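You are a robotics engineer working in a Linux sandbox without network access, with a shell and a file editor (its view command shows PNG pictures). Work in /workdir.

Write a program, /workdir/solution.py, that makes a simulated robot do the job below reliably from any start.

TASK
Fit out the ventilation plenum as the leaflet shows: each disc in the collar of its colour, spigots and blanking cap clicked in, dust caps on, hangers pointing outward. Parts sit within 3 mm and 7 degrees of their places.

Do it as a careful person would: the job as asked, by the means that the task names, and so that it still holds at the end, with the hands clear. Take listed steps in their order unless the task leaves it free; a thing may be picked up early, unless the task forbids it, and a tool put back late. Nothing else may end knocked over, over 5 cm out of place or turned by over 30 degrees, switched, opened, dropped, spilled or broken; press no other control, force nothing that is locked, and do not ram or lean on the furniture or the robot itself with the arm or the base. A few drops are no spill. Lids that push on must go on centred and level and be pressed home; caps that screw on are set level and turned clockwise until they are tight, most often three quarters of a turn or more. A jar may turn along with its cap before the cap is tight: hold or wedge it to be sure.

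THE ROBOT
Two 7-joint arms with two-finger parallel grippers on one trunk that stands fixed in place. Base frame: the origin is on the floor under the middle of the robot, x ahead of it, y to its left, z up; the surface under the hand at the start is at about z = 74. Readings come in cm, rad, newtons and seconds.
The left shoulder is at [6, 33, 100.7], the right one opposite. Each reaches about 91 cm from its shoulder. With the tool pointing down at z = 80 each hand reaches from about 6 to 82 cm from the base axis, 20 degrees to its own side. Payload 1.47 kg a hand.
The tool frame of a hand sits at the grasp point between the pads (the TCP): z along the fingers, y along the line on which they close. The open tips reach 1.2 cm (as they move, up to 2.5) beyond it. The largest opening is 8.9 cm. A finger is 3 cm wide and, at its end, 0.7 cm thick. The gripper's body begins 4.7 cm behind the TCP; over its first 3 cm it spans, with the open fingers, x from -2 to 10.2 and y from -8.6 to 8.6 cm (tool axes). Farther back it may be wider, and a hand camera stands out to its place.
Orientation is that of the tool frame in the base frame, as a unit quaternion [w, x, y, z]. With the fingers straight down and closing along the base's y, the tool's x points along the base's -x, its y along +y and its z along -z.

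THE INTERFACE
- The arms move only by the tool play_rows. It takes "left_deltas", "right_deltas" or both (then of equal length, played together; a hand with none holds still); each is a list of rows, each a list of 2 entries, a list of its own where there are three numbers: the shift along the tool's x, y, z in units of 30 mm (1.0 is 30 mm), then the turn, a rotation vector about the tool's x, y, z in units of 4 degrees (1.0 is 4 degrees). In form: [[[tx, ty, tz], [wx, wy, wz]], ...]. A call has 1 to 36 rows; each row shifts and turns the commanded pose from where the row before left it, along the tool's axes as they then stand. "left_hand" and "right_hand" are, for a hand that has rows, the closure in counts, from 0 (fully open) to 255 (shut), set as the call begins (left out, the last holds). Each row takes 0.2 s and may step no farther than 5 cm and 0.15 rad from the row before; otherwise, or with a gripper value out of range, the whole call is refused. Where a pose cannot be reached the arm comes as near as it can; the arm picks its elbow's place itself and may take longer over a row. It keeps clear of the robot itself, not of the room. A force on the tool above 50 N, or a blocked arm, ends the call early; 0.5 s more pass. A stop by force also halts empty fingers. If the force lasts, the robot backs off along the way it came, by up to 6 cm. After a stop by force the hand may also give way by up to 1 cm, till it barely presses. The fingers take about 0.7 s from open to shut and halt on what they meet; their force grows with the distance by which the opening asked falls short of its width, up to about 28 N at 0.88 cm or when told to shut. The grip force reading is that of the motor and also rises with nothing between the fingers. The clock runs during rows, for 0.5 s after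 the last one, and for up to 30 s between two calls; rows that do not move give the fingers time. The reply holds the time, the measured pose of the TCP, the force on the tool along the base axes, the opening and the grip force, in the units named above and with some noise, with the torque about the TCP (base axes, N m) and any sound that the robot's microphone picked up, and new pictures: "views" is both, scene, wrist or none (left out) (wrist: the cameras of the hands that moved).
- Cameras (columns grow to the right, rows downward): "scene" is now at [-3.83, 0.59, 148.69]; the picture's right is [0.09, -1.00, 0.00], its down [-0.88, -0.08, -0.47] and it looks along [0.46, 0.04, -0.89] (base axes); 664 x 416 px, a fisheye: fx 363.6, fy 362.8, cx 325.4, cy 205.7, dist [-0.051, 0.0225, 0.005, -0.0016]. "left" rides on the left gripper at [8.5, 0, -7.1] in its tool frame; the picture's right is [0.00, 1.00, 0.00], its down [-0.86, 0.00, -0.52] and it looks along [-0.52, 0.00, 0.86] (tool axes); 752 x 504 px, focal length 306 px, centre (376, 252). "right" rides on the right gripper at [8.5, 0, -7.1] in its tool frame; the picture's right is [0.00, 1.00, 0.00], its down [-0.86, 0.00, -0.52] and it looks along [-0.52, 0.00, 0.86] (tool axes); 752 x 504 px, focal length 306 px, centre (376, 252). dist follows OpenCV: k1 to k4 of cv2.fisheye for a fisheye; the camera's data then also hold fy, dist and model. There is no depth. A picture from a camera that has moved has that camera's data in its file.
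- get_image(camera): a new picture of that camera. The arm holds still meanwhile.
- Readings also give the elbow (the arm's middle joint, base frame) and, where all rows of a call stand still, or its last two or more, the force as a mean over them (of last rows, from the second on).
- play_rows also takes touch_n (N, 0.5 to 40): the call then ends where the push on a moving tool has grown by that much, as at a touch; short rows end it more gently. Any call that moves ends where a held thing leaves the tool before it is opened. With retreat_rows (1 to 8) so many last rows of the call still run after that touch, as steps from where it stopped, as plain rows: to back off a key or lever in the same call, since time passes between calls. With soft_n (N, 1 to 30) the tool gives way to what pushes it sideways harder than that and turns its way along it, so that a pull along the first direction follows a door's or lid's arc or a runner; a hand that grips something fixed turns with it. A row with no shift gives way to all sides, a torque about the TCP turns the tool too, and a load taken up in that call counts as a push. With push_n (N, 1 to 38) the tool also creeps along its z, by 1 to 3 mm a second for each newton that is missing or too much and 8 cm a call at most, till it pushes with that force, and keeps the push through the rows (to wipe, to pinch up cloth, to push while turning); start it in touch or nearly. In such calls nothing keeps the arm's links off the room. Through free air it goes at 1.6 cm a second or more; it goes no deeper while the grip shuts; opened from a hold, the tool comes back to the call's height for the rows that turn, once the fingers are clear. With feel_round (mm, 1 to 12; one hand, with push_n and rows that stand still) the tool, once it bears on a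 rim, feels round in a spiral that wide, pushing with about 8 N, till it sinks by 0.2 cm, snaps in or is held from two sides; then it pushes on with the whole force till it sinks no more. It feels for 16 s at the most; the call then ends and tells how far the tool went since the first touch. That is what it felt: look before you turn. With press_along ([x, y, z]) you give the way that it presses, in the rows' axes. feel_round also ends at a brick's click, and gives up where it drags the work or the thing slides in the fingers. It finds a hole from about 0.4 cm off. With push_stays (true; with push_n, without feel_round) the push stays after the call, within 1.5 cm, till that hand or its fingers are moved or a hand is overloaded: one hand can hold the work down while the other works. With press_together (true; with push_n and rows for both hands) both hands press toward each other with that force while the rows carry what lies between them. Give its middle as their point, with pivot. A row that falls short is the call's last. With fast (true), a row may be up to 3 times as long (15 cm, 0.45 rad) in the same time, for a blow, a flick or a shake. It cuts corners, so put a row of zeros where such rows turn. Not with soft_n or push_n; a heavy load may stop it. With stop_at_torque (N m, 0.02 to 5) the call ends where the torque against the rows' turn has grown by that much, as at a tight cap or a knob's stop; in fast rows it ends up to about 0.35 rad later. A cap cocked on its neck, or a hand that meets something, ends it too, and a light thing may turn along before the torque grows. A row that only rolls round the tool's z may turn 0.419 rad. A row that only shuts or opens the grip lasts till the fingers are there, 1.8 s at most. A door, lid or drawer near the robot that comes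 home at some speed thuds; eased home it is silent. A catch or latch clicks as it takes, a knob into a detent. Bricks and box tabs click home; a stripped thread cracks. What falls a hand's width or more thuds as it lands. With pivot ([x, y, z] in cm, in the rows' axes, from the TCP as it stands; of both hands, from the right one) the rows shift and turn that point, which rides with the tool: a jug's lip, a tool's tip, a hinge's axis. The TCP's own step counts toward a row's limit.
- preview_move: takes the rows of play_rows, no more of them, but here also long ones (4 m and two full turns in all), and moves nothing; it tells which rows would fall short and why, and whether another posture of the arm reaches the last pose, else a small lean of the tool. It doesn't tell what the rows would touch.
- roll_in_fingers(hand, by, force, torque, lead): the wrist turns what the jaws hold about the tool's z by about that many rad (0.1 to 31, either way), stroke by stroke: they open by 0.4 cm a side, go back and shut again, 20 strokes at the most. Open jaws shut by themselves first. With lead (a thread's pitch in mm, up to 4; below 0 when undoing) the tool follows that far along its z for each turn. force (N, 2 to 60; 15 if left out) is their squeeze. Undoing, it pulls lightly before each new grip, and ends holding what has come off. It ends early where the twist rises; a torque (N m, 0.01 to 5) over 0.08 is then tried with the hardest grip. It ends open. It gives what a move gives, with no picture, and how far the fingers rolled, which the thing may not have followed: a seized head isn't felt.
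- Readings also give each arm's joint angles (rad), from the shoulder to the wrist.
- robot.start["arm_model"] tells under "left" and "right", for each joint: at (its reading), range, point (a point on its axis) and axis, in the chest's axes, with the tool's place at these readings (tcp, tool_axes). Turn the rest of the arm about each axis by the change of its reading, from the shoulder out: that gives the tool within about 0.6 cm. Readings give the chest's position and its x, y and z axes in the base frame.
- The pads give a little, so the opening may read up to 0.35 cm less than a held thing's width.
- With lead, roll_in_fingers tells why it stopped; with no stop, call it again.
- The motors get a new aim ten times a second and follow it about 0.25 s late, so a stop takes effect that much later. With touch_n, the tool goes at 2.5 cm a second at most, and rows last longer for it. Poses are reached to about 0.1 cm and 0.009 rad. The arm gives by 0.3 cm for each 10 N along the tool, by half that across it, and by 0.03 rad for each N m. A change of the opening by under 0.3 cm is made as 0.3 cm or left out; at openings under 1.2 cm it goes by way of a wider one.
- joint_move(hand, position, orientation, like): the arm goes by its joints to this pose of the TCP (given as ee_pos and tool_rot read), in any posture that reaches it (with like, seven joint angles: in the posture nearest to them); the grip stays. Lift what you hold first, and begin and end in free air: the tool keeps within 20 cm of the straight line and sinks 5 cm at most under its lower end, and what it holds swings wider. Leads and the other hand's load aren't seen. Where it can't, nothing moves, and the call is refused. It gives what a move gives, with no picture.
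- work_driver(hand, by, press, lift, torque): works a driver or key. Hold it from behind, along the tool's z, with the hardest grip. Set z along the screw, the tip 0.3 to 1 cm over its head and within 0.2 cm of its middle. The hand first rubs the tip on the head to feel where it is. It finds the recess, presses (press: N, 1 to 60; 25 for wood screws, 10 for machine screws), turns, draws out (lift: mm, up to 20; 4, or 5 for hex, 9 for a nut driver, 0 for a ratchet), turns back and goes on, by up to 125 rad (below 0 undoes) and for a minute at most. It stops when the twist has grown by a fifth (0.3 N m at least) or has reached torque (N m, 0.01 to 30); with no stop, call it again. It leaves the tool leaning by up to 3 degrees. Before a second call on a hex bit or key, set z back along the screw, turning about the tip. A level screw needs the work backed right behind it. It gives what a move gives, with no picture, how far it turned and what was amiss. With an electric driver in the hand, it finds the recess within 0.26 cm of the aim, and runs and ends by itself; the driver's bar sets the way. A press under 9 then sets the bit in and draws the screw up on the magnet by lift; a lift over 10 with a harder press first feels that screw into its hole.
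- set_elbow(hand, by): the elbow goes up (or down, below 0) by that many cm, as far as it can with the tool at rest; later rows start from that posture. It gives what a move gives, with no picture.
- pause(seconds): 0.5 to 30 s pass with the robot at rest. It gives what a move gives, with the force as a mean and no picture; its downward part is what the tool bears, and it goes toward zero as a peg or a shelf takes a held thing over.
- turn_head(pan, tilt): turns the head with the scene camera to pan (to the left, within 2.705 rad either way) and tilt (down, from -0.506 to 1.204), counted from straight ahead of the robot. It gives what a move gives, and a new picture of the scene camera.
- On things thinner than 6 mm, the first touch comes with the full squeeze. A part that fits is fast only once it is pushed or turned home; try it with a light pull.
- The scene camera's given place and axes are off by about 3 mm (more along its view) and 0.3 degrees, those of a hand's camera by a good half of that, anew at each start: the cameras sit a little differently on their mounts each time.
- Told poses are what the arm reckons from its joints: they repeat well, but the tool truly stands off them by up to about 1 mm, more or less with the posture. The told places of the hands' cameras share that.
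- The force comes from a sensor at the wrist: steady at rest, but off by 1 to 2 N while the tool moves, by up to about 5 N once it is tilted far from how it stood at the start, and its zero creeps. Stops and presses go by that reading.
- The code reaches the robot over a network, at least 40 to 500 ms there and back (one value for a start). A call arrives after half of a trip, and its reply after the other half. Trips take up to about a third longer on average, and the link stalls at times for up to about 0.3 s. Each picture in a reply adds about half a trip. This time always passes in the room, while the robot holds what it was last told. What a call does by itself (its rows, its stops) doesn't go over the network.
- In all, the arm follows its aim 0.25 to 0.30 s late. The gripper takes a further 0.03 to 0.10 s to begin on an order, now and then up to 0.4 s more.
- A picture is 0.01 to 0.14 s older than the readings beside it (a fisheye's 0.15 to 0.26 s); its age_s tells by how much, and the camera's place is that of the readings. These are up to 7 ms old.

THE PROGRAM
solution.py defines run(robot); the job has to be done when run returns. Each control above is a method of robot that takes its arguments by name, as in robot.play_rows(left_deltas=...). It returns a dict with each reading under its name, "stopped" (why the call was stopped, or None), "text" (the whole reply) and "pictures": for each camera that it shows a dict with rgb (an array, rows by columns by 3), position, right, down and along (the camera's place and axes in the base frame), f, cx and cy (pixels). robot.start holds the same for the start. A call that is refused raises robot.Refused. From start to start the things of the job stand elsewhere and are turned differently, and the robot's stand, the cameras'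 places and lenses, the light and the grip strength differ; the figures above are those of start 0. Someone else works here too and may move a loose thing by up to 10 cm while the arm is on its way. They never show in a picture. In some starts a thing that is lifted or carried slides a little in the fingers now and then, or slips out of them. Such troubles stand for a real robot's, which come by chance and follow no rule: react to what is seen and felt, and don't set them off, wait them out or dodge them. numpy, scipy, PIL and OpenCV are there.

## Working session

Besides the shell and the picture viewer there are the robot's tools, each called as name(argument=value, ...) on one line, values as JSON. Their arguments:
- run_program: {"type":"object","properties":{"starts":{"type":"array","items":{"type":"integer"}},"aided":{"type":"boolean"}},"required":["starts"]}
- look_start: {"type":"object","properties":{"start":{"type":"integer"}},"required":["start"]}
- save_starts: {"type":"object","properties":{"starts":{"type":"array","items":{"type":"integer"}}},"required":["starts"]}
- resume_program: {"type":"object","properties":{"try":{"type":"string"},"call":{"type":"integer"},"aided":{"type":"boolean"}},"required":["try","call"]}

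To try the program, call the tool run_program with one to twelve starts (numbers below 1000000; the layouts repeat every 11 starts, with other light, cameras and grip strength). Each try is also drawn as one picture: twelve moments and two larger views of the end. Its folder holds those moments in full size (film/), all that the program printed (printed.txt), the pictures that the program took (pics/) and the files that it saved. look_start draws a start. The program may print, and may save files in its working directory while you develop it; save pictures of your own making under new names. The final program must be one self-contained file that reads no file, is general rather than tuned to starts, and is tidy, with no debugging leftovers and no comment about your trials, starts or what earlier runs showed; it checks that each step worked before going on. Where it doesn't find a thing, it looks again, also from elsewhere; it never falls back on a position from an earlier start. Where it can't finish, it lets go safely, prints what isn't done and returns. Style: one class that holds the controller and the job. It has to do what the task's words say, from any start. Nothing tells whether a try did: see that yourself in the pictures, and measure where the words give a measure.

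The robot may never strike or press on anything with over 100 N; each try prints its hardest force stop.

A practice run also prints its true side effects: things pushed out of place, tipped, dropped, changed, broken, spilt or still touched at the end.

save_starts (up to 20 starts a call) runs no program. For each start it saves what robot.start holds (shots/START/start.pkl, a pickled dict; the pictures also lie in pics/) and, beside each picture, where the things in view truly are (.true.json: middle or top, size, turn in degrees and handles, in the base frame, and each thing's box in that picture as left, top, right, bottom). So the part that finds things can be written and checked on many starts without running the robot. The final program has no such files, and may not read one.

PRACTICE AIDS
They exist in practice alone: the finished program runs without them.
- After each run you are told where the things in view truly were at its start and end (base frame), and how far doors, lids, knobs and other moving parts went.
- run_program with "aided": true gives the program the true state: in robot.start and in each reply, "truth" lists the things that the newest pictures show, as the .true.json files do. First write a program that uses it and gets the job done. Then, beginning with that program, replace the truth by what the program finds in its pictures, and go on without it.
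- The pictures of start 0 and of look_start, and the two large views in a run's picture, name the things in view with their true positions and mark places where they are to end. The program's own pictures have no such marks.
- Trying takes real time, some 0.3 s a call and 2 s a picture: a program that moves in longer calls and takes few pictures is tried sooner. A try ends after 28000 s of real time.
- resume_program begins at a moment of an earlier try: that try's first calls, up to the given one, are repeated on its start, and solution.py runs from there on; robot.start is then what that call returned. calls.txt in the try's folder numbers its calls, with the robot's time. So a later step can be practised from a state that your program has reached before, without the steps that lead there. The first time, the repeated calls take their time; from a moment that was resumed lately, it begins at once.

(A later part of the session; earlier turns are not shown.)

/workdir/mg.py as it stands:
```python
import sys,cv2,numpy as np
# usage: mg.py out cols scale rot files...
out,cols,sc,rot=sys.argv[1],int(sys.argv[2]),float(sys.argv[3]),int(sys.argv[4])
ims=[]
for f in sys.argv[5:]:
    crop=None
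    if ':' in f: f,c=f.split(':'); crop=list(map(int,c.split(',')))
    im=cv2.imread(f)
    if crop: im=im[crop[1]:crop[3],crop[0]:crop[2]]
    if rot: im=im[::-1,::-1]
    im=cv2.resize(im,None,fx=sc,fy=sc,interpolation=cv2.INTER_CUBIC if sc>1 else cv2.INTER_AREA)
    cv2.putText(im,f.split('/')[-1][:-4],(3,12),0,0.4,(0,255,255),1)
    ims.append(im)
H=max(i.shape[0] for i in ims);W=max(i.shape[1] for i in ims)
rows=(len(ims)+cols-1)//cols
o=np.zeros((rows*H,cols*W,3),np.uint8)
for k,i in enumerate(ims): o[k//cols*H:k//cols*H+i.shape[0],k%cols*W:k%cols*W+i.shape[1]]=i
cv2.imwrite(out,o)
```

run_program(starts=[55,56,57,58,59,60,61,62,63,64,65,66], aided=false)

```text
start 55: the program ran to its end; ended at 601 s after 333 calls; force stops 1, the hardest at 50 N; side effects: none; picture: runs/032_start55/film.png
truly, at the start (base frame, cm): green restrictor disc middle [40.9, -5.2, 75.1], turned -78.0 degrees; red dust cap middle [31.7, -7.2, 75.6], turned 161.0 degrees; blue restrictor disc middle [23.7, 16.4, 75.1], turned 45.0 degrees; red dust cap middle [47.5, -29.0, 75.6], turned -21.0 degrees; yellow restrictor disc middle [57.7, 14.7, 75.1], turned -1.0 degrees; red dust cap middle [32.5, 50.8, 75.6], turned -40.0 degrees; purple restrictor disc middle [67.6, 52.6, 75.1], turned -26.0 degrees; red dust cap middle [47.8, 60.8, 75.6], turned -32.0 degrees; orange restrictor disc middle [58.0, -28.5, 75.1], turned 143.0 degrees; red dust cap middle [28.1, 3.9, 75.6], turned 5.0 degrees; hanger bracket middle [66.6, -22.2, 74.2], turned -66.0 degrees; hanger bracket middle [58.6, 4.4, 74.2], turned 86.0 degrees; duct spigot middle [65.2, 41.2, 76.7], turned 56.0 degrees; black blanking cap middle [47.4, 46.0, 75.6], turned -10.0 degrees; duct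 spigot middle [59.0, 27.3, 76.7], turned 5.0 degrees; duct spigot middle [48.4, 35.0, 76.7], turned -93.0 degrees
truly, at the end (base frame, cm): red dust cap middle [38.8, 22.4, 87.8], turned 90.0 degrees; red dust cap middle [38.8, 5.5, 87.8], turned 90.0 degrees; red dust cap middle [47.1, 22.5, 87.8], turned -90.0 degrees; red dust cap middle [38.8, 13.9, 87.8], turned -90.0 degrees; red dust cap middle [47.0, 5.6, 87.8], turned -90.0 degrees; hanger bracket middle [42.6, -1.5, 81.2], turned -90.0 degrees; hanger bracket middle [42.5, 29.5, 81.2], turned 90.0 degrees; duct spigot middle [38.8, 22.5, 84.6], turned 86.0 degrees; black blanking cap middle [47.0, 14.0, 83.5], turned -90.0 degrees; duct spigot middle [47.1, 22.5, 84.6], turned -40.0 degrees; duct spigot middle [38.8, 14.0, 84.6], turned 174.0 degrees; duct spigot middle [38.8, 5.5, 84.6], turned 75.0 degrees; duct spigot middle [47.0, 5.5, 84.6], turned -123.0 degrees
hanger: the part left the fingers
hanger: the part left the fingers
The plenum is fitted out.

start 56: the program ran to its end; ended at 685 s after 338 calls; force stops 0; side effects: none; picture: runs/032_start56/film.png
truly, at the start (base frame, cm): green restrictor disc middle [49.6, -57.4, 75.1], turned 175.0 degrees; red dust cap middle [42.2, -6.4, 75.6], turned 115.0 degrees; blue restrictor disc middle [60.6, 26.5, 75.1], turned 105.0 degrees; red dust cap middle [55.9, -38.4, 75.6], turned 49.0 degrees; yellow restrictor disc middle [77.2, 19.2, 75.1], turned 73.0 degrees; red dust cap middle [47.9, 15.4, 75.6], turned -153.0 degrees; purple restrictor disc middle [54.1, 41.0, 75.1], turned 68.0 degrees; red dust cap middle [68.5, 17.6, 75.6], turned 29.0 degrees; orange restrictor disc middle [73.0, -23.6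, 75.1], turned 80.0 degrees; red dust cap middle [42.3, -34.8, 75.6], turned 123.0 degrees; hanger bracket middle [55.8, -28.6, 74.2], turned 169.0 degrees; duct spigot middle [73.9, 4.4, 76.7], turned -6.0 degrees; black blanking cap middle [66.1, 37.4, 75.6], turned -78.0 degrees; duct spigot middle [46.8, 27.5, 76.7], turned 36.0 degrees; duct spigot middle [42.1, 4.1, 76.7], turned 6.0 degrees; duct spigot middle [49.6, -48.6, 76.7], turned -140.0 degrees
truly, at the end (base frame, cm): red dust cap middle [62.1, -14.4, 87.8], turned 90.0 degrees; red dust cap middle [53.8, -5.9, 87.8], turned 90.0 degrees; red dust cap middle [62.1, 2.4, 87.8], turned 90.0 degrees; red dust cap middle [53.8, 2.5, 87.8], turned -90.0 degrees; red dust cap middle [53.8, -14.4, 87.8], turned -90.0 degrees; hanger bracket middle [57.6, -21.5, 81.2], turned -90.0 degrees; hanger bracket middle [57.6, 9.5, 81.2], turned 90.0 degrees; duct spigot middle [62.1, 2.5, 84.6], turned -32.0 degrees; black blanking cap middle [62.0, -6.0, 83.5], turned -90.0 degrees; duct spigot middle [53.8, 2.5, 84.6], turned 58.0 degrees; duct spigot middle [53.8, -6.0, 84.6], turned 24.0 degrees; duct spigot middle [53.8, -14.5, 84.6], turned -152.0 degrees; duct spigot middle [62.1, -14.5, 84.6], turned 95.0 degrees
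hanger: the fingers missed the part
The plenum is fitted out.

start 57: the program ran to its end; ended at 844 s after 366 calls; force stops 0; side effects: none; picture: runs/032_start57/film.png
truly, at the start (base frame, cm): green restrictor disc middle [55.8, -41.5, 75.1], turned -120.0 degrees; red dust cap middle [44.5, -5.2, 75.6], turned -47.0 degrees; blue restrictor disc middle [64.3, 19.4, 75.1], turned -17.0 degrees; red dust cap middle [49.1, -32.2, 75.6], turned 14.0 degrees; yellow restrictor disc middle [69.5, 33.9, 75.1], turned 60.0 degrees; red dust cap middle [39.6, 24.0, 75.6], turned 45.0 degrees; purple restrictor disc middle [49.7, 19.8, 75.1], turned -103.0 degrees; red dust cap middle [73.1, 12.3, 75.6], turned -150.0 degrees; orange restrictor disc middle [74.8, -19.5, 75.1], turned 121.0 degrees; red dust cap middle [45.4, -44.7, 75.6], turned 84.0 degrees; hanger bracket middle [70.4, -10.8, 74.4], turned 91.0 degrees; hanger bracket middle [62.0, -19.2, 74.2], turned 42.0 degrees; duct spigot middle [75.0, 23.0, 76.7], turned -81.0 degrees; black blanking cap middle [80.1, 34.5, 75.6], turned -4.0 degrees; duct spigot middle [51.0, 39.6, 76.7], turned -157.0 degrees; duct spigot middle [41.6, 5.6, 76.7], turned 26.0 degrees
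truly, at the end (base frame, cm): red dust cap middle [62.1, 7.5, 87.8], turned 90.0 degrees; red dust cap middle [53.7, -0.9, 87.8], turned 90.0 degrees; red dust cap middle [53.8, -9.6, 87.8], turned 90.0 degrees; red dust cap middle [53.8, 7.5, 87.8], turned 90.0 degrees; red dust cap middle [62.1, -9.4, 87.8], turned 90.0 degrees; hanger bracket middle [57.6, 14.5, 81.2], turned 90.0 degrees; hanger bracket middle [57.5, -16.5, 81.2], turned -90.0 degrees; duct spigot middle [53.8, -9.5, 84.6], turned -132.0 degrees; black blanking cap middle [62.1, -1.0, 83.5], turned -90.0 degrees; duct spigot middle [53.7, 7.5, 84.6], turned -141.0 degrees; duct spigot middle [53.8, -1.0, 84.6], turned 42.0 degrees; duct spigot middle [62.0, 7.5, 84.6], turned 35.0 degrees; duct spigot middle [62.1, -9.5, 84.6], turned 129.0 degrees
spigot: something is in the fingers' way
The plenum is fitted out.

start 58: the program ran to its end; ended at 690 s after 325 calls; force stops 0; side effects: none; picture: runs/032_start58/film.png
truly, at the start (base frame, cm): green restrictor disc middle [79.4, -46.5, 75.1], turned -71.0 degrees; red dust cap middle [48.5, 8.9, 75.6], turned 57.0 degrees; blue restrictor disc middle [77.4, 16.7, 75.1], turned 99.0 degrees; red dust cap middle [70.8, -46.2, 75.6], turned -3.0 degrees; yellow restrictor disc middle [53.7, 37.2, 75.1], turned 54.0 degrees; red dust cap middle [47.3, 23.7, 75.6], turned 71.0 degrees; purple restrictor disc middle [74.5, 49.4, 75.1], turned -167.0 degrees; red dust cap middle [57.8, 24.6, 75.6], turned -176.0 degrees; orange restrictor disc middle [58.9, -23.2, 75.1], turned 147.0 degrees; red dust cap middle [50.4, -43.8, 75.6], turned -17.0 degrees; hanger bracket middle [76.5, -34.0, 74.5], turned -156.0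 degrees; hanger bracket middle [71.6, -17.0, 74.2], turned -174.0 degrees; duct spigot middle [69.6, 26.4, 76.7], turned 129.0 degrees; black blanking cap middle [49.3, 49.9, 75.6], turned -43.0 degrees; duct spigot middle [60.9, 50.2, 76.7], turned 157.0 degrees; duct spigot middle [78.8, -5.7, 76.7], turned -107.0 degrees
truly, at the end (base frame, cm): red dust cap middle [58.8, -9.5, 87.8], turned 90.0 degrees; red dust cap middle [58.8, -0.9, 87.8], turned 90.0 degrees; red dust cap middle [58.8, 7.4, 87.8], turned -90.0 degrees; red dust cap middle [67.1, 7.4, 87.8], turned 90.0 degrees; red dust cap middle [67.1, -9.4, 87.8], turned 90.0 degrees; hanger bracket middle [62.6, -16.5, 81.2], turned -90.0 degrees; hanger bracket middle [62.5, 14.5, 81.2], turned 90.0 degrees; duct spigot middle [58.8, 7.5, 84.6], turned 162.0 degrees; black blanking cap middle [67.0, -1.0, 83.5], turned -90.0 degrees; duct spigot middle [67.1, 7.5, 84.6], turned -179.0 degrees; duct spigot middle [67.1, -9.5, 84.6], turned -108.0 degrees; duct spigot middle [58.8, -9.5, 84.6], turned 129.0 degrees; duct spigot middle [58.8, -1.0, 84.6], turned -89.0 degrees
hanger: there is no room for the fingers
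The plenum is fitted out.

start 59: the program ran to its end; ended at 510 s after 280 calls; force stops 0; side effects: none; picture: runs/032_start59/film.png
truly, at the start (base frame, cm): green restrictor disc middle [32.7, -8.5, 75.1], turned -67.0 degrees; red dust cap middle [29.8, 6.6, 75.6], turned -136.0 degrees; blue restrictor disc middle [63.8, 20.3, 75.1], turned -116.0 degrees; red dust cap middle [44.4, -16.5, 75.6], turned 161.0 degrees; yellow restrictor disc middle [55.9, 29.4, 75.1], turned -88.0 degrees; red dust cap middle [41.3, 29.3, 75.6], turned -105.0 degrees; purple restrictor disc middle [71.1, 39.8, 75.1], turned -153.0 degrees; red dust cap middle [49.3, 48.9, 75.6], turned -20.0 degrees; orange restrictor disc middle [64.6, 11.4, 75.1], turned -164.0 degrees; red dust cap middle [35.3, -33.1, 75.6], turned -5.0 degrees; hanger bracket middle [67.2, -27.6, 74.2], turned 127.0 degrees; hanger bracket middle [36.1, -22.7, 74.2], turned 80.0 degrees; duct spigot middle [44.9, 39.2, 76.7], turned 47.0 degrees; black blanking cap middle [35.5, 57.3, 75.6], turned -95.0 degrees; duct spigot middle [34.5, 44.0, 76.7], turned 179.0 degrees; duct spigot middle [31.5, 17.8, 76.7], turned 50.0 degrees
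truly, at the end (base frame, cm): red dust cap middle [52.1, 17.5, 87.8], turned 90.0 degrees; red dust cap middle [43.8, 9.1, 87.8], turned -90.0 degrees; red dust cap middle [43.8, 17.5, 87.8], turned 90.0 degrees; red dust cap middle [52.1, 0.5, 87.8], turned -90.0 degrees; red dust cap middle [43.8, 0.6, 87.8], turned 90.0 degrees; hanger bracket middle [47.6, -6.5, 81.2], turned -90.0 degrees; hanger bracket middle [47.6, 24.5, 81.2], turned 90.0 degrees; duct spigot middle [52.0, 17.5, 84.6], turned 121.0 degrees; black blanking cap middle [52.0, 9.0, 83.5], turned 90.0 degrees; duct spigot middle [43.7, 0.5, 84.6], turned 120.0 degrees; duct spigot middle [52.0, 0.5, 84.6], turned 35.0 degrees; duct spigot middle [43.7, 9.0, 84.6], turned 160.0 degrees; duct spigot middle [43.7, 17.5, 84.6], turned 127.0 degrees
The plenum is fitted out.

start 60: the program ran to its end; ended at 618 s after 335 calls; force stops 0; side effects: none; picture: runs/032_start60/film.png
truly, at the start (base frame, cm): green restrictor disc middle [57.1, -27.5, 75.1], turned -21.0 degrees; red dust cap middle [41.8, 17.5, 75.6], turned -3.0 degrees; blue restrictor disc middle [46.0, 44.2, 75.1], turned -35.0 degrees; red dust cap middle [56.1, -12.5, 75.6], turned -28.0 degrees; yellow restrictor disc middle [70.7, 30.1, 75.1], turned -123.0 degrees; red dust cap middle [44.8, 26.2, 75.6], turned 77.0 degrees; purple restrictor disc middle [69.6, 51.6, 75.1], turned -112.0 degrees; red dust cap middle [57.6, 30.8, 75.6], turned 166.0 degrees; orange restrictor disc middle [77.2, -13.5, 75.1], turned 125.0 degrees; red dust cap middle [47.2, -43.8, 75.6], turned 2.0 degrees; hanger bracket middle [66.3, -28.4, 74.5], turned -41.0 degrees; hanger bracket middle [47.6,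 -29.2, 74.2], turned -132.0 degrees; duct spigot middle [44.6, 58.7, 76.7], turned -150.0 degrees; black blanking cap middle [56.4, 39.9, 75.6], turned -30.0 degrees; duct spigot middle [59.3, 61.0, 76.7], turned -2.0 degrees; duct spigot middle [74.2, 20.2, 76.7], turned 172.0 degrees
truly, at the end (base frame, cm): red dust cap middle [53.8, 9.0, 87.8], turned 90.0 degrees; red dust cap middle [62.1, 0.5, 87.8], turned -89.0 degrees; red dust cap middle [53.8, 17.4, 87.8], turned -90.0 degrees; red dust cap middle [62.1, 17.5, 87.8], turned 90.0 degrees; red dust cap middle [53.8, 0.5, 87.8], turned 89.0 degrees; hanger bracket middle [57.5, 24.5, 81.2], turned 90.0 degrees; hanger bracket middle [57.5, -6.5, 81.2], turned -90.0 degrees; duct spigot middle [53.8, 17.5, 84.6], turned -163.0 degrees; black blanking cap middle [62.0, 9.0, 83.5], turned -90.0 degrees; duct spigot middle [53.8, 9.0, 84.6], turned -47.0 degrees; duct spigot middle [62.1, 17.5, 84.6], turned -160.0 degrees; duct spigot middle [62.1, 0.5, 84.6], turned 153.0 degrees; duct spigot middle [53.8, 0.5, 84.6], turned 109.0 degrees
spigot: the fingers missed the part
dust cap: the part left the fingers
The plenum is fitted out.

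start 61: the program ran to its end; ended at 605 s after 309 calls; force stops 0; side effects: none; picture: runs/032_start61/film.png
truly, at the start (base frame, cm): green restrictor disc middle [53.2, -27.4, 75.1], turned -81.0 degrees; red dust cap middle [66.0, 5.8, 75.6], turned 0.0 degrees; blue restrictor disc middle [60.0, 25.7, 75.1], turned -124.0 degrees; red dust cap middle [42.0, -23.4, 75.6], turned -178.0 degrees; yellow restrictor disc middle [72.4, 47.5, 75.1], turned -167.0 degrees; red dust cap middle [45.1, 24.3, 75.6], turned 114.0 degrees; purple restrictor disc middle [46.6, 36.3, 75.1], turned 20.0 degrees; red dust cap middle [59.5, 38.2, 75.6], turned 103.0 degrees; orange restrictor disc middle [38.0, -11.4, 75.1], turned 88.0 degrees; red dust cap middle [52.9, -35.7, 75.6], turned -60.0 degrees; hanger bracket middle [55.5, -14.7, 74.5], turned -1.0 degrees; hanger bracket middle [43.2, -18.4, 74.9], turned 94.0 degrees; duct spigot middle [68.7, 17.6, 76.7], turned -11.0 degrees; black blanking cap middle [42.0, 46.1, 75.6], turned 105.0 degrees; duct spigot middle [73.6, 29.9, 76.7], turned -152.0 degrees; duct spigot middle [35.1, 1.3, 76.7], turned -60.0 degrees
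truly, at the end (base frame, cm): red dust cap middle [57.1, 12.5, 87.8], turned -90.0 degrees; red dust cap middle [48.8, 4.1, 87.8], turned -90.0 degrees; red dust cap middle [48.8, 12.5, 87.8], turned -90.0 degrees; red dust cap middle [48.8, -4.5, 87.8], turned 90.0 degrees; red dust cap middle [57.1, -4.4, 87.8], turned 90.0 degrees; hanger bracket middle [52.6, -11.5, 81.2], turned -90.0 degrees; hanger bracket middle [52.6, 19.5, 81.2], turned 90.0 degrees; duct spigot middle [48.8, -4.5, 84.6], turned -12.0 degrees; black blanking cap middle [57.0, 4.0, 83.5], turned 90.0 degrees; duct spigot middle [48.7, 12.5, 84.6], turned -120.0 degrees; duct spigot middle [57.0, 12.5, 84.6], turned -19.0 degrees; duct spigot middle [48.7, 4.0, 84.6], turned -55.0 degrees; duct spigot middle [57.1, -4.5, 84.6], turned -4.0 degrees
The plenum is fitted out.

start 62: the program ran to its end; ended at 667 s after 306 calls; force stops 0; side effects: none; picture: runs/032_start62/film.png
truly, at the start (base frame, cm): green restrictor disc middle [63.1, -34.7, 75.1], turned -121.0 degrees; red dust cap middle [43.7, -29.6, 75.6], turned 92.0 degrees; blue restrictor disc middle [27.4, 25.9, 75.1], turned 13.0 degrees; red dust cap middle [26.6, -10.0, 75.6], turned 15.0 degrees; yellow restrictor disc middle [59.9, 16.0, 75.1], turned 18.0 degrees; red dust cap middle [27.8, -0.5, 75.6], turned 53.0 degrees; purple restrictor disc middle [39.3, 54.7, 75.1], turned -42.0 degrees; red dust cap middle [37.1, 34.8, 75.6], turned 39.0 degrees; orange restrictor disc middle [27.6, -19.7, 75.1], turned -23.0 degrees; red dust cap middle [30.7, -30.5, 75.6], turned -30.0 degrees; hanger bracket middle [36.9, -16.8, 74.2], turned 65.0 degrees; hanger bracket middle [58.1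, 0.8, 74.2], turned 164.0 degrees; duct spigot middle [59.6, 32.4, 76.7], turned 179.0 degrees; black blanking cap middle [26.6, 51.0, 75.6], turned -46.0 degrees; duct spigot middle [51.7, 55.6, 76.7], turned -8.0 degrees; duct spigot middle [28.6, 10.4, 76.7], turned 32.0 degrees
truly, at the end (base frame, cm): red dust cap middle [38.8, 4.1, 87.8], turned 90.0 degrees; blue restrictor disc middle [47.1, -4.6, 82.6], turned 30.0 degrees; red dust cap middle [38.8, 12.5, 87.8], turned 90.0 degrees; red dust cap middle [47.1, 12.5, 87.8], turned 90.0 degrees; purple restrictor disc middle [38.8, 3.9, 82.6], turned -150.0 degrees; red dust cap middle [38.8, -4.5, 87.8], turned -90.0 degrees; red dust cap middle [47.1, -4.4, 87.8], turned 90.0 degrees; hanger bracket middle [42.5, 19.5, 81.2], turned 90.0 degrees; hanger bracket middle [42.6, -11.4, 81.2], turned -91.0 degrees; duct spigot middle [47.0, 12.5, 84.6], turned 118.0 degrees; black blanking cap middle [47.0, 4.0, 83.5], turned -90.0 degrees; duct spigot middle [38.7, 12.5, 84.6], turned 8.0 degrees; duct spigot middle [38.8, -4.5, 84.6], turned 150.0 degrees; duct spigot middle [47.1, -4.5, 84.6], turned 170.0 degrees; duct spigot middle [38.7, 4.0, 84.6], turned -11.0 degrees
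hanger: something is in the fingers' way
The plenum is fitted out.

start 63: the program ran to its end; ended at 532 s after 296 calls; force stops 0; side effects: none; picture: runs/032_start63/film.png
truly, at the start (base frame, cm): green restrictor disc middle [58.0, -29.8, 75.1], turned 77.0 degrees; red dust cap middle [76.1, -11.3, 75.6], turned -130.0 degrees; blue restrictor disc middle [64.0, 37.2, 75.1], turned -131.0 degrees; red dust cap middle [43.6, -42.4, 75.6], turned -176.0 degrees; yellow restrictor disc middle [74.1, 39.1, 75.1], turned 50.0 degrees; red dust cap middle [41.4, 12.2, 75.6], turned 62.0 degrees; purple restrictor disc middle [50.8, 14.0, 75.1], turned -121.0 degrees; red dust cap middle [64.3, 25.8, 75.6], turned 179.0 degrees; orange restrictor disc middle [52.8, -55.8, 75.1], turned 113.0 degrees; red dust cap middle [63.9, -48.1, 75.6], turned -179.0 degrees; hanger bracket middle [73.4, 1.5, 74.2], turned -138.0 degrees; hanger bracket middle [48.8, -27.6, 74.2], turned 59.0 degrees; duct spigot middle [74.7, 12.6, 76.7], turned -144.0 degrees; black blanking cap middle [42.3, 45.4, 75.6], turned 134.0 degrees; duct spigot middle [57.0, 48.3, 76.7], turned -51.0 degrees; duct spigot middle [62.8, 15.1, 76.7], turned -52.0 degrees
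truly, at the end (base frame, cm): red dust cap middle [62.1, 2.6, 87.8], turned -90.0 degrees; blue restrictor disc middle [62.1, -14.6, 82.6], turned -149.0 degrees; red dust cap middle [53.8, -14.5, 87.8], turned -90.0 degrees; red dust cap middle [53.8, -6.0, 87.8], turned 90.0 degrees; red dust cap middle [53.7, 2.5, 87.8], turned 90.0 degrees; orange restrictor disc middle [53.8, -14.5, 82.6], turned 150.0 degrees; red dust cap middle [62.1, -14.5, 87.8], turned -90.0 degrees; hanger bracket middle [57.6, 9.5, 81.2], turned 90.0 degrees; hanger bracket middle [57.6, -21.4, 81.2], turned -90.0 degrees; duct spigot middle [62.0, 2.5, 84.6], turned -131.0 degrees; black blanking cap middle [62.1, -6.0, 83.5], turned 90.0 degrees; duct spigot middle [53.7, 2.5, 84.6], turned -38.0 degrees; duct spigot middle [53.8, -6.0, 84.6], turned -142.0 degrees; duct spigot middle [62.1, -14.5, 84.6], turned -116.0 degrees; duct spigot middle [53.8, -14.5, 84.6], turned 52.0 degrees
The plenum is fitted out.

start 64: the program ran to its end; ended at 596 s after 323 calls; force stops 0; side effects: none; picture: runs/032_start64/film.png
truly, at the start (base frame, cm): green restrictor disc middle [77.7, -27.1, 75.1], turned -142.0 degrees; red dust cap middle [41.0, 21.1, 75.6], turned 98.0 degrees; blue restrictor disc middle [53.8, 30.0, 75.1], turned -89.0 degrees; red dust cap middle [44.5, -23.1, 75.6], turned -149.0 degrees; yellow restrictor disc middle [60.2, 43.2, 75.1], turned 11.0 degrees; red dust cap middle [55.2, 62.2, 75.6], turned -139.0 degrees; purple restrictor disc middle [75.2, 49.6, 75.1], turned -38.0 degrees; red dust cap middle [66.4, 51.1, 75.6], turned 11.0 degrees; orange restrictor disc middle [41.6, -1.2, 75.1], turned -118.0 degrees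; red dust cap middle [58.4, -26.9, 75.6], turned 65.0 degrees; hanger bracket middle [42.4, -12.9, 74.2], turned 55.0 degrees; hanger bracket middle [72.7, 7.8, 74.2], turned 104.0 degrees; duct spigot middle [73.3, 38.8, 76.7], turned -95.0 degrees; black blanking cap middle [45.3, 46.1, 75.6], turned -66.0 degrees; duct spigot middle [73.7, 19.4, 76.7], turned 36.0 degrees; duct spigot middle [64.7, 30.0, 76.7], turned 69.0 degrees
truly, at the end (base frame, cm): red dust cap middle [62.1, 17.5, 87.8], turned 90.0 degrees; red dust cap middle [53.8, 0.6, 87.8], turned -90.0 degrees; red dust cap middle [53.8, 9.0, 87.8], turned 90.0 degrees; red dust cap middle [53.8, 17.5, 87.8], turned -90.0 degrees; red dust cap middle [62.1, 0.6, 87.8], turned 90.0 degrees; hanger bracket middle [57.6, -6.5, 81.2], turned -90.0 degrees; hanger bracket middle [57.6, 24.5, 81.2], turned 90.0 degrees; duct spigot middle [53.8, 0.5, 84.6], turned -39.0 degrees; black blanking cap middle [62.0, 9.0, 83.5], turned -90.0 degrees; duct spigot middle [53.8, 9.0, 84.6], turned 13.0 degrees; duct spigot middle [62.1, 17.5, 84.6], turned 8.0 degrees; duct spigot middle [53.8, 17.5, 84.6], turned 168.0 degrees; duct spigot middle [62.1, 0.5, 84.6], turned -174.0 degrees
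hanger: the part left the fingers
The plenum is fitted out.

start 65: the program ran to its end; ended at 594 s after 307 calls; force stops 0; side effects: none; picture: runs/032_start65/film.png
truly, at the start (base frame, cm): green restrictor disc middle [48.2, -32.5, 75.1], turned -134.0 degrees; red dust cap middle [58.3, -48.5, 75.6], turned -24.0 degrees; red dust cap middle [67.4, -45.0, 75.6], turned 105.0 degrees; yellow restrictor disc middle [55.8, 32.6, 75.1], turned -12.0 degrees; red dust cap middle [65.7, 50.3, 75.6], turned -131.0 degrees; purple restrictor disc middle [47.6, 22.7, 75.1], turned -85.0 degrees; red dust cap middle [75.8, 22.4, 75.6], turned 97.0 degrees; orange restrictor disc middle [48.8, -44.9, 75.1], turned -5.0 degrees; red dust cap middle [60.9, -31.7, 75.6], turned 60.0 degrees; hanger bracket middle [66.5, -22.6, 75.7], turned 2.0 degrees; hanger bracket middle [76.0, -30.2, 75.7], turned 173.0 degrees; duct spigot middle [64.7, 31.7, 76.7], turned 5.0 degrees; black blanking cap middle [81.9, 47.2, 75.6], turned -137.0 degrees; duct spigot middle [51.5, 43.3, 76.7], turned -113.0 degrees; duct spigot middle [56.9, 19.0, 76.7], turned 126.0 degrees; duct spigot middle [48.3, -22.9, 76.7], turned 134.0 degrees
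truly, at the end (base frame, cm): red dust cap middle [58.8, -0.9, 87.8], turned 90.0 degrees; red dust cap middle [58.8, -9.4, 87.8], turned 90.0 degrees; red dust cap middle [58.8, 7.5, 87.8], turned 90.0 degrees; red dust cap middle [67.1, 7.5, 87.8], turned 90.0 degrees; red dust cap middle [67.1, -9.4, 87.8], turned 90.0 degrees; hanger bracket middle [62.6, 14.5, 81.2], turned 90.0 degrees; hanger bracket middle [62.6, -16.5, 81.2], turned -90.0 degrees; duct spigot middle [58.7, 7.5, 84.6], turned 24.0 degrees; black blanking cap middle [67.1, -1.0, 83.5], turned 90.0 degrees; duct spigot middle [58.8, -1.0, 84.6], turned -101.0 degrees; duct spigot middle [67.0, 7.5, 84.6], turned 65.0 degrees; duct spigot middle [58.8, -9.5, 84.6], turned -162.0 degrees; duct spigot middle [67.1, -9.5, 84.6], turned 72.0 degrees
The plenum is fitted out.

start 66: the program ran to its end; ended at 584 s after 287 calls; force stops 0; side effects: none; picture: runs/032_start66/film.png
truly, at the start (base frame, cm): green restrictor disc middle [40.9, -5.2, 75.1], turned -78.0 degrees; red dust cap middle [31.7, -7.2, 75.6], turned 161.0 degrees; blue restrictor disc middle [23.7, 16.4, 75.1], turned 45.0 degrees; red dust cap middle [47.5, -29.0, 75.6], turned -21.0 degrees; yellow restrictor disc middle [57.7, 14.7, 75.1], turned -1.0 degrees; red dust cap middle [32.4, 50.9, 75.6], turned -40.0 degrees; purple restrictor disc middle [67.6, 52.6, 75.1], turned -26.0 degrees; red dust cap middle [47.8, 60.8, 75.6], turned -32.0 degrees; orange restrictor disc middle [58.0, -28.5, 75.1], turned 143.0 degrees; red dust cap middle [28.0, 3.9, 75.6], turned 5.0 degrees; hanger bracket middle [66.6, -22.1, 74.2], turned -66.0 degrees; hanger bracket middle [58.6, 4.4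, 74.2], turned 86.0 degrees; duct spigot middle [65.2, 41.3, 76.7], turned 56.0 degrees; black blanking cap middle [47.4, 46.0, 75.6], turned -10.0 degrees; duct spigot middle [59.0, 27.3, 76.7], turned 5.0 degrees; duct spigot middle [48.4, 35.0, 76.7], turned -93.0 degrees
truly, at the end (base frame, cm): red dust cap middle [47.1, 22.5, 87.8], turned 90.0 degrees; red dust cap middle [38.8, 5.6, 87.8], turned 90.0 degrees; red dust cap middle [38.8, 22.4, 87.8], turned -90.0 degrees; red dust cap middle [38.8, 13.9, 87.8], turned -90.0 degrees; red dust cap middle [47.1, 5.6, 87.8], turned -90.0 degrees; hanger bracket middle [42.6, -1.5, 81.2], turned -90.0 degrees; hanger bracket middle [42.6, 29.5, 81.2], turned 90.0 degrees; duct spigot middle [38.7, 22.5, 84.6], turned 151.0 degrees; black blanking cap middle [47.0, 14.0, 83.5], turned -90.0 degrees; duct spigot middle [38.7, 14.0, 84.6], turned -69.0 degrees; duct spigot middle [47.0, 22.5, 84.6], turned -152.0 degrees; duct spigot middle [38.7, 5.5, 84.6], turned 39.0 degrees; duct spigot middle [47.0, 5.5, 84.6], turned 171.0 degrees
The plenum is fitted out.
```

```bash
cd /workdir; python3 - <<'E'
import cv2,glob,numpy as np
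H={'yellow':(19,32),'orange':(6,18),'green':(50,85),'blue':(100,120),'purple':(125,150)}
for s in range(55,67):
    best=[]
    for f in sorted(glob.glob(f'runs/032_start{s}/pics/*_[lr]*.png')):
        im=cv2.imread(f); h=cv2.cvtColor(im,cv2.COLOR_BGR2HSV)
        a=[]
        for k,(lo,hi) in H.items():
            m=((h[...,0]>=lo)&(h[...,0]<=hi)&(h[...,1]>(150 if k in('yellow','orange') else 90))&(h[...,2]>(90 if k in('yellow','orange') else 30))).astype(np.uint8)
            m=cv2.morphologyEx(m,cv2.MORPH_CLOSE,np.ones((5,5),np.uint8))
            n,l,st,c=cv2.connectedComponentsWithStats(m)
            if n<2: a.append(0);continue
            i=1+st[1:,4].argmax()
            pts=np.argwhere(l==i)[:,::-1].astype(np.int32)
            ha=cv2.contourArea(cv2.convexHull(pts))+1
            edge=st[i,0]==0 or st[i,1]==0 or st[i,0]+st[i,2]>=752 or st[i,1]+st[i,3]>=504
            a.append(st[i,4]*(0.3 if edge else 1) if st[i,4]/ha>0.72 else 0)
        best.append((np.log(np.array(a).clip(0,3000)+10).sum(),f))
    best.sort(reverse=True)
    open(f'v/best{s}.txt','w').write(best[0][1])
E
python3 mg.py v/chk_h.png 3 0.7 1 $(for s in $(seq 55 66); do cat v/best$s.txt; echo; done)
python3 mg.py v/chk_e.png 3 0.82 0 $(for s in $(seq 55 66); do ls runs/032_start$s/film/11_*; done)
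md5sum solution.py runs/032_start66/solution.py; grep -n "open(\|pickle\|truth\|import " solution.py
```

```text
0af0b43451d9472d124f4128ae05429b  solution.py
0af0b43451d9472d124f4128ae05429b  runs/032_start66/solution.py
7:import itertools
8:import math
9:import re
10:from functools import lru_cache
11:from types import SimpleNamespace as Record
13:import cv2
14:import numpy as np
```

View /workdir/v/chk_h.png

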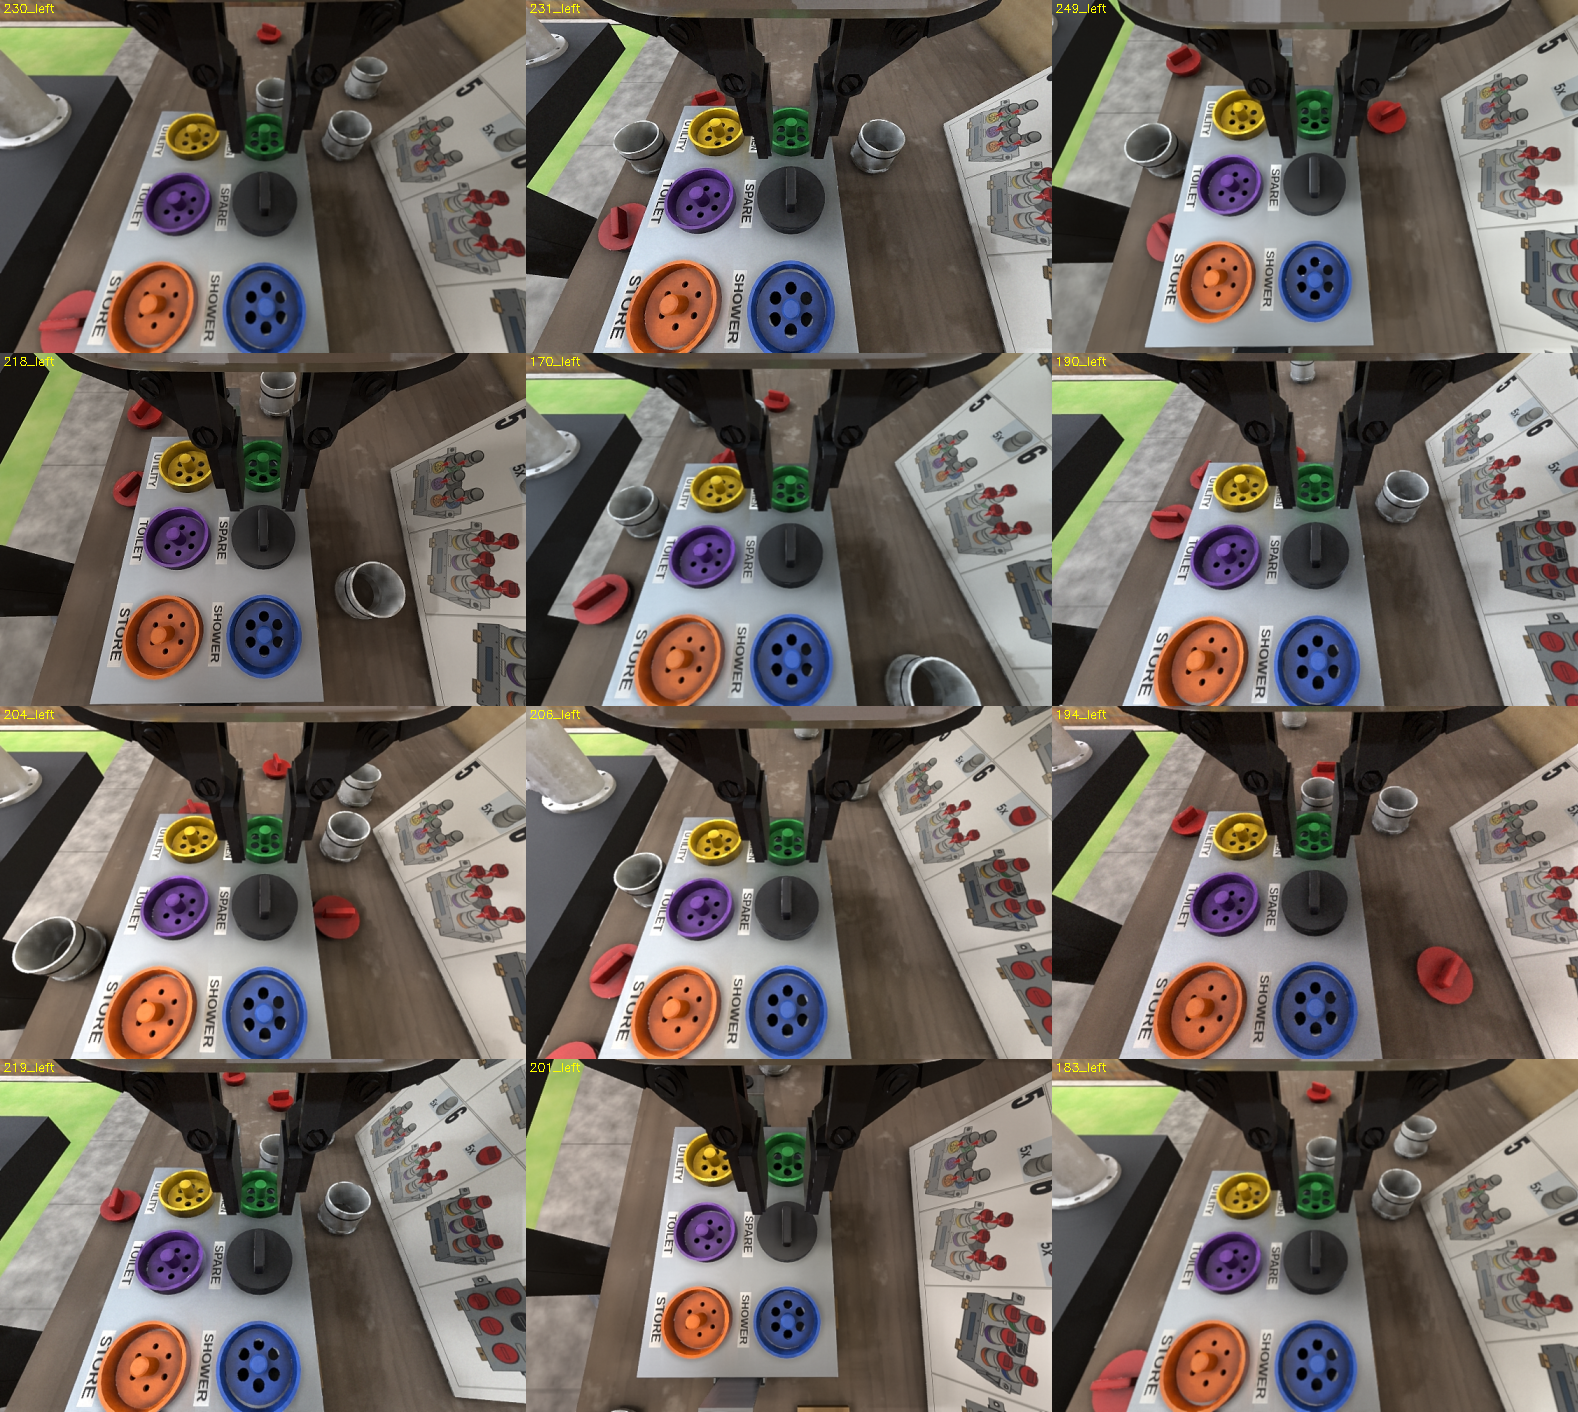

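View /workdir/v/chk_e.png

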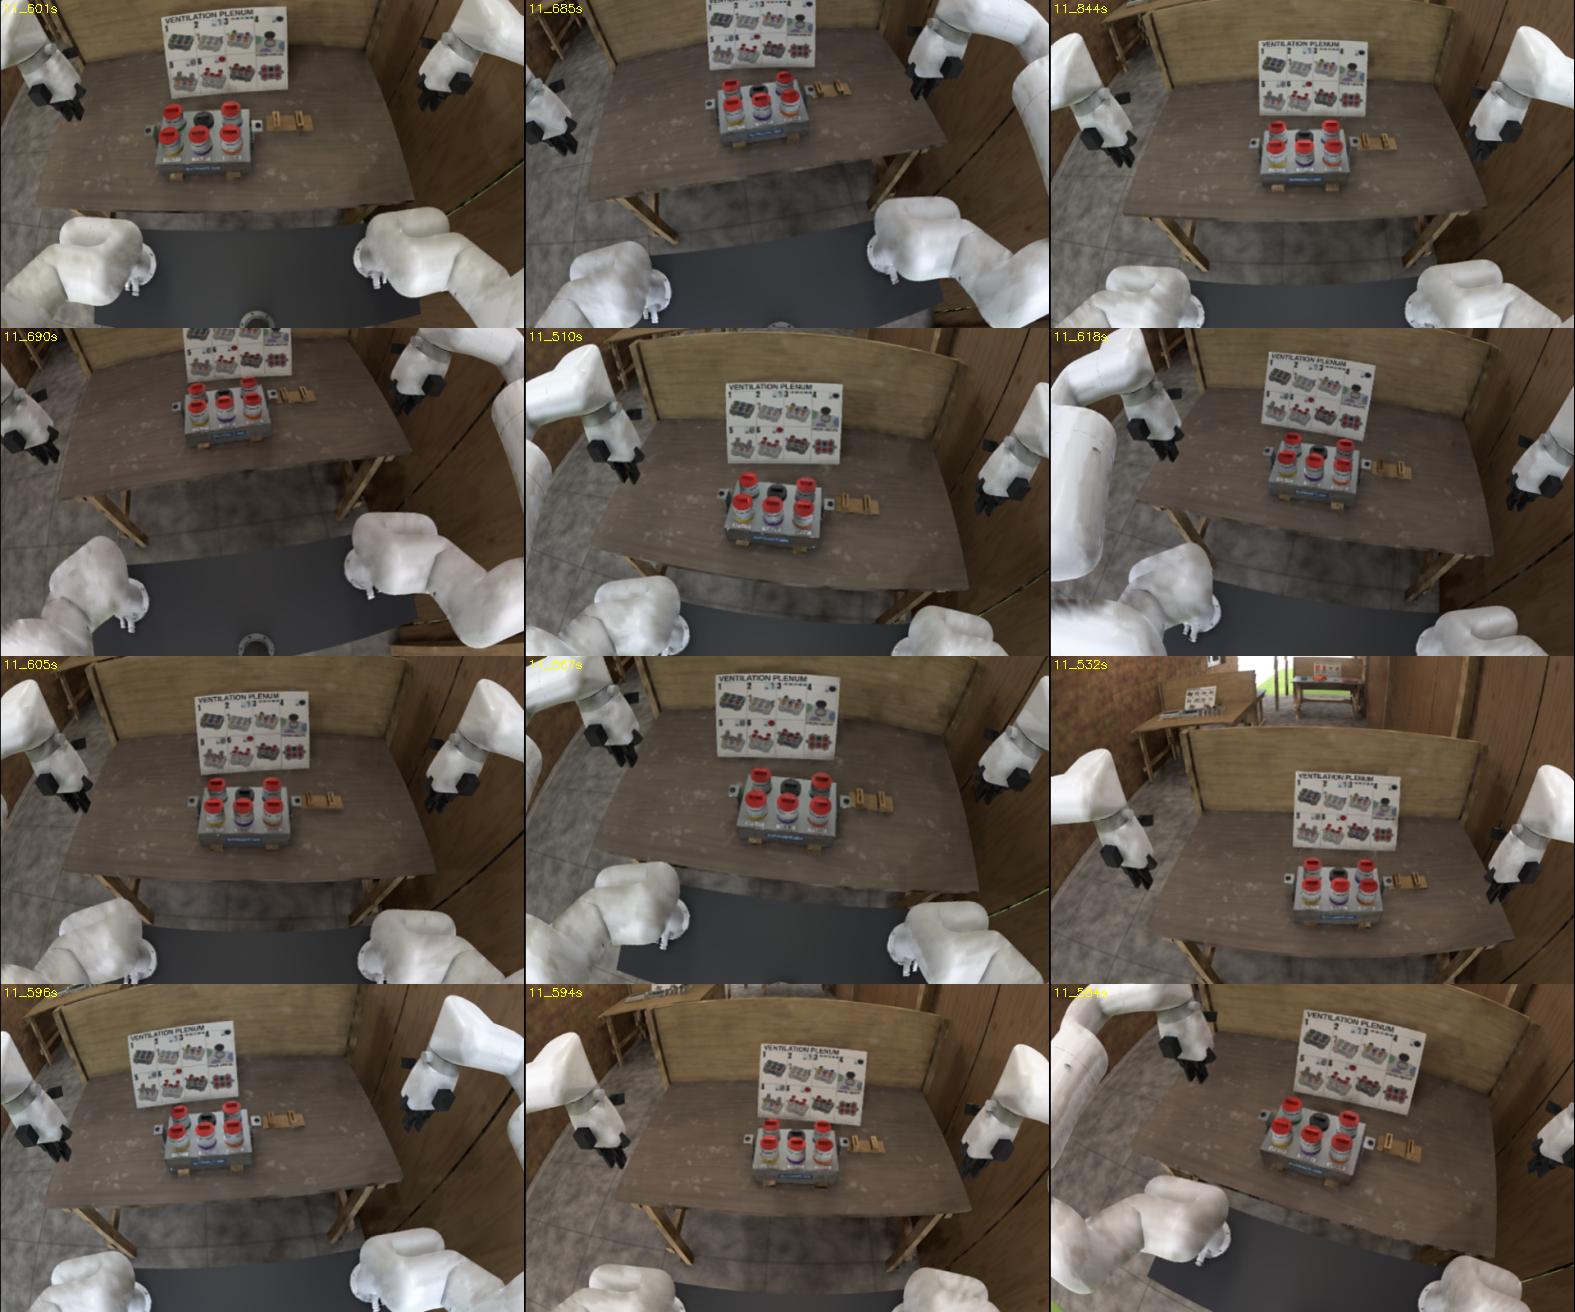

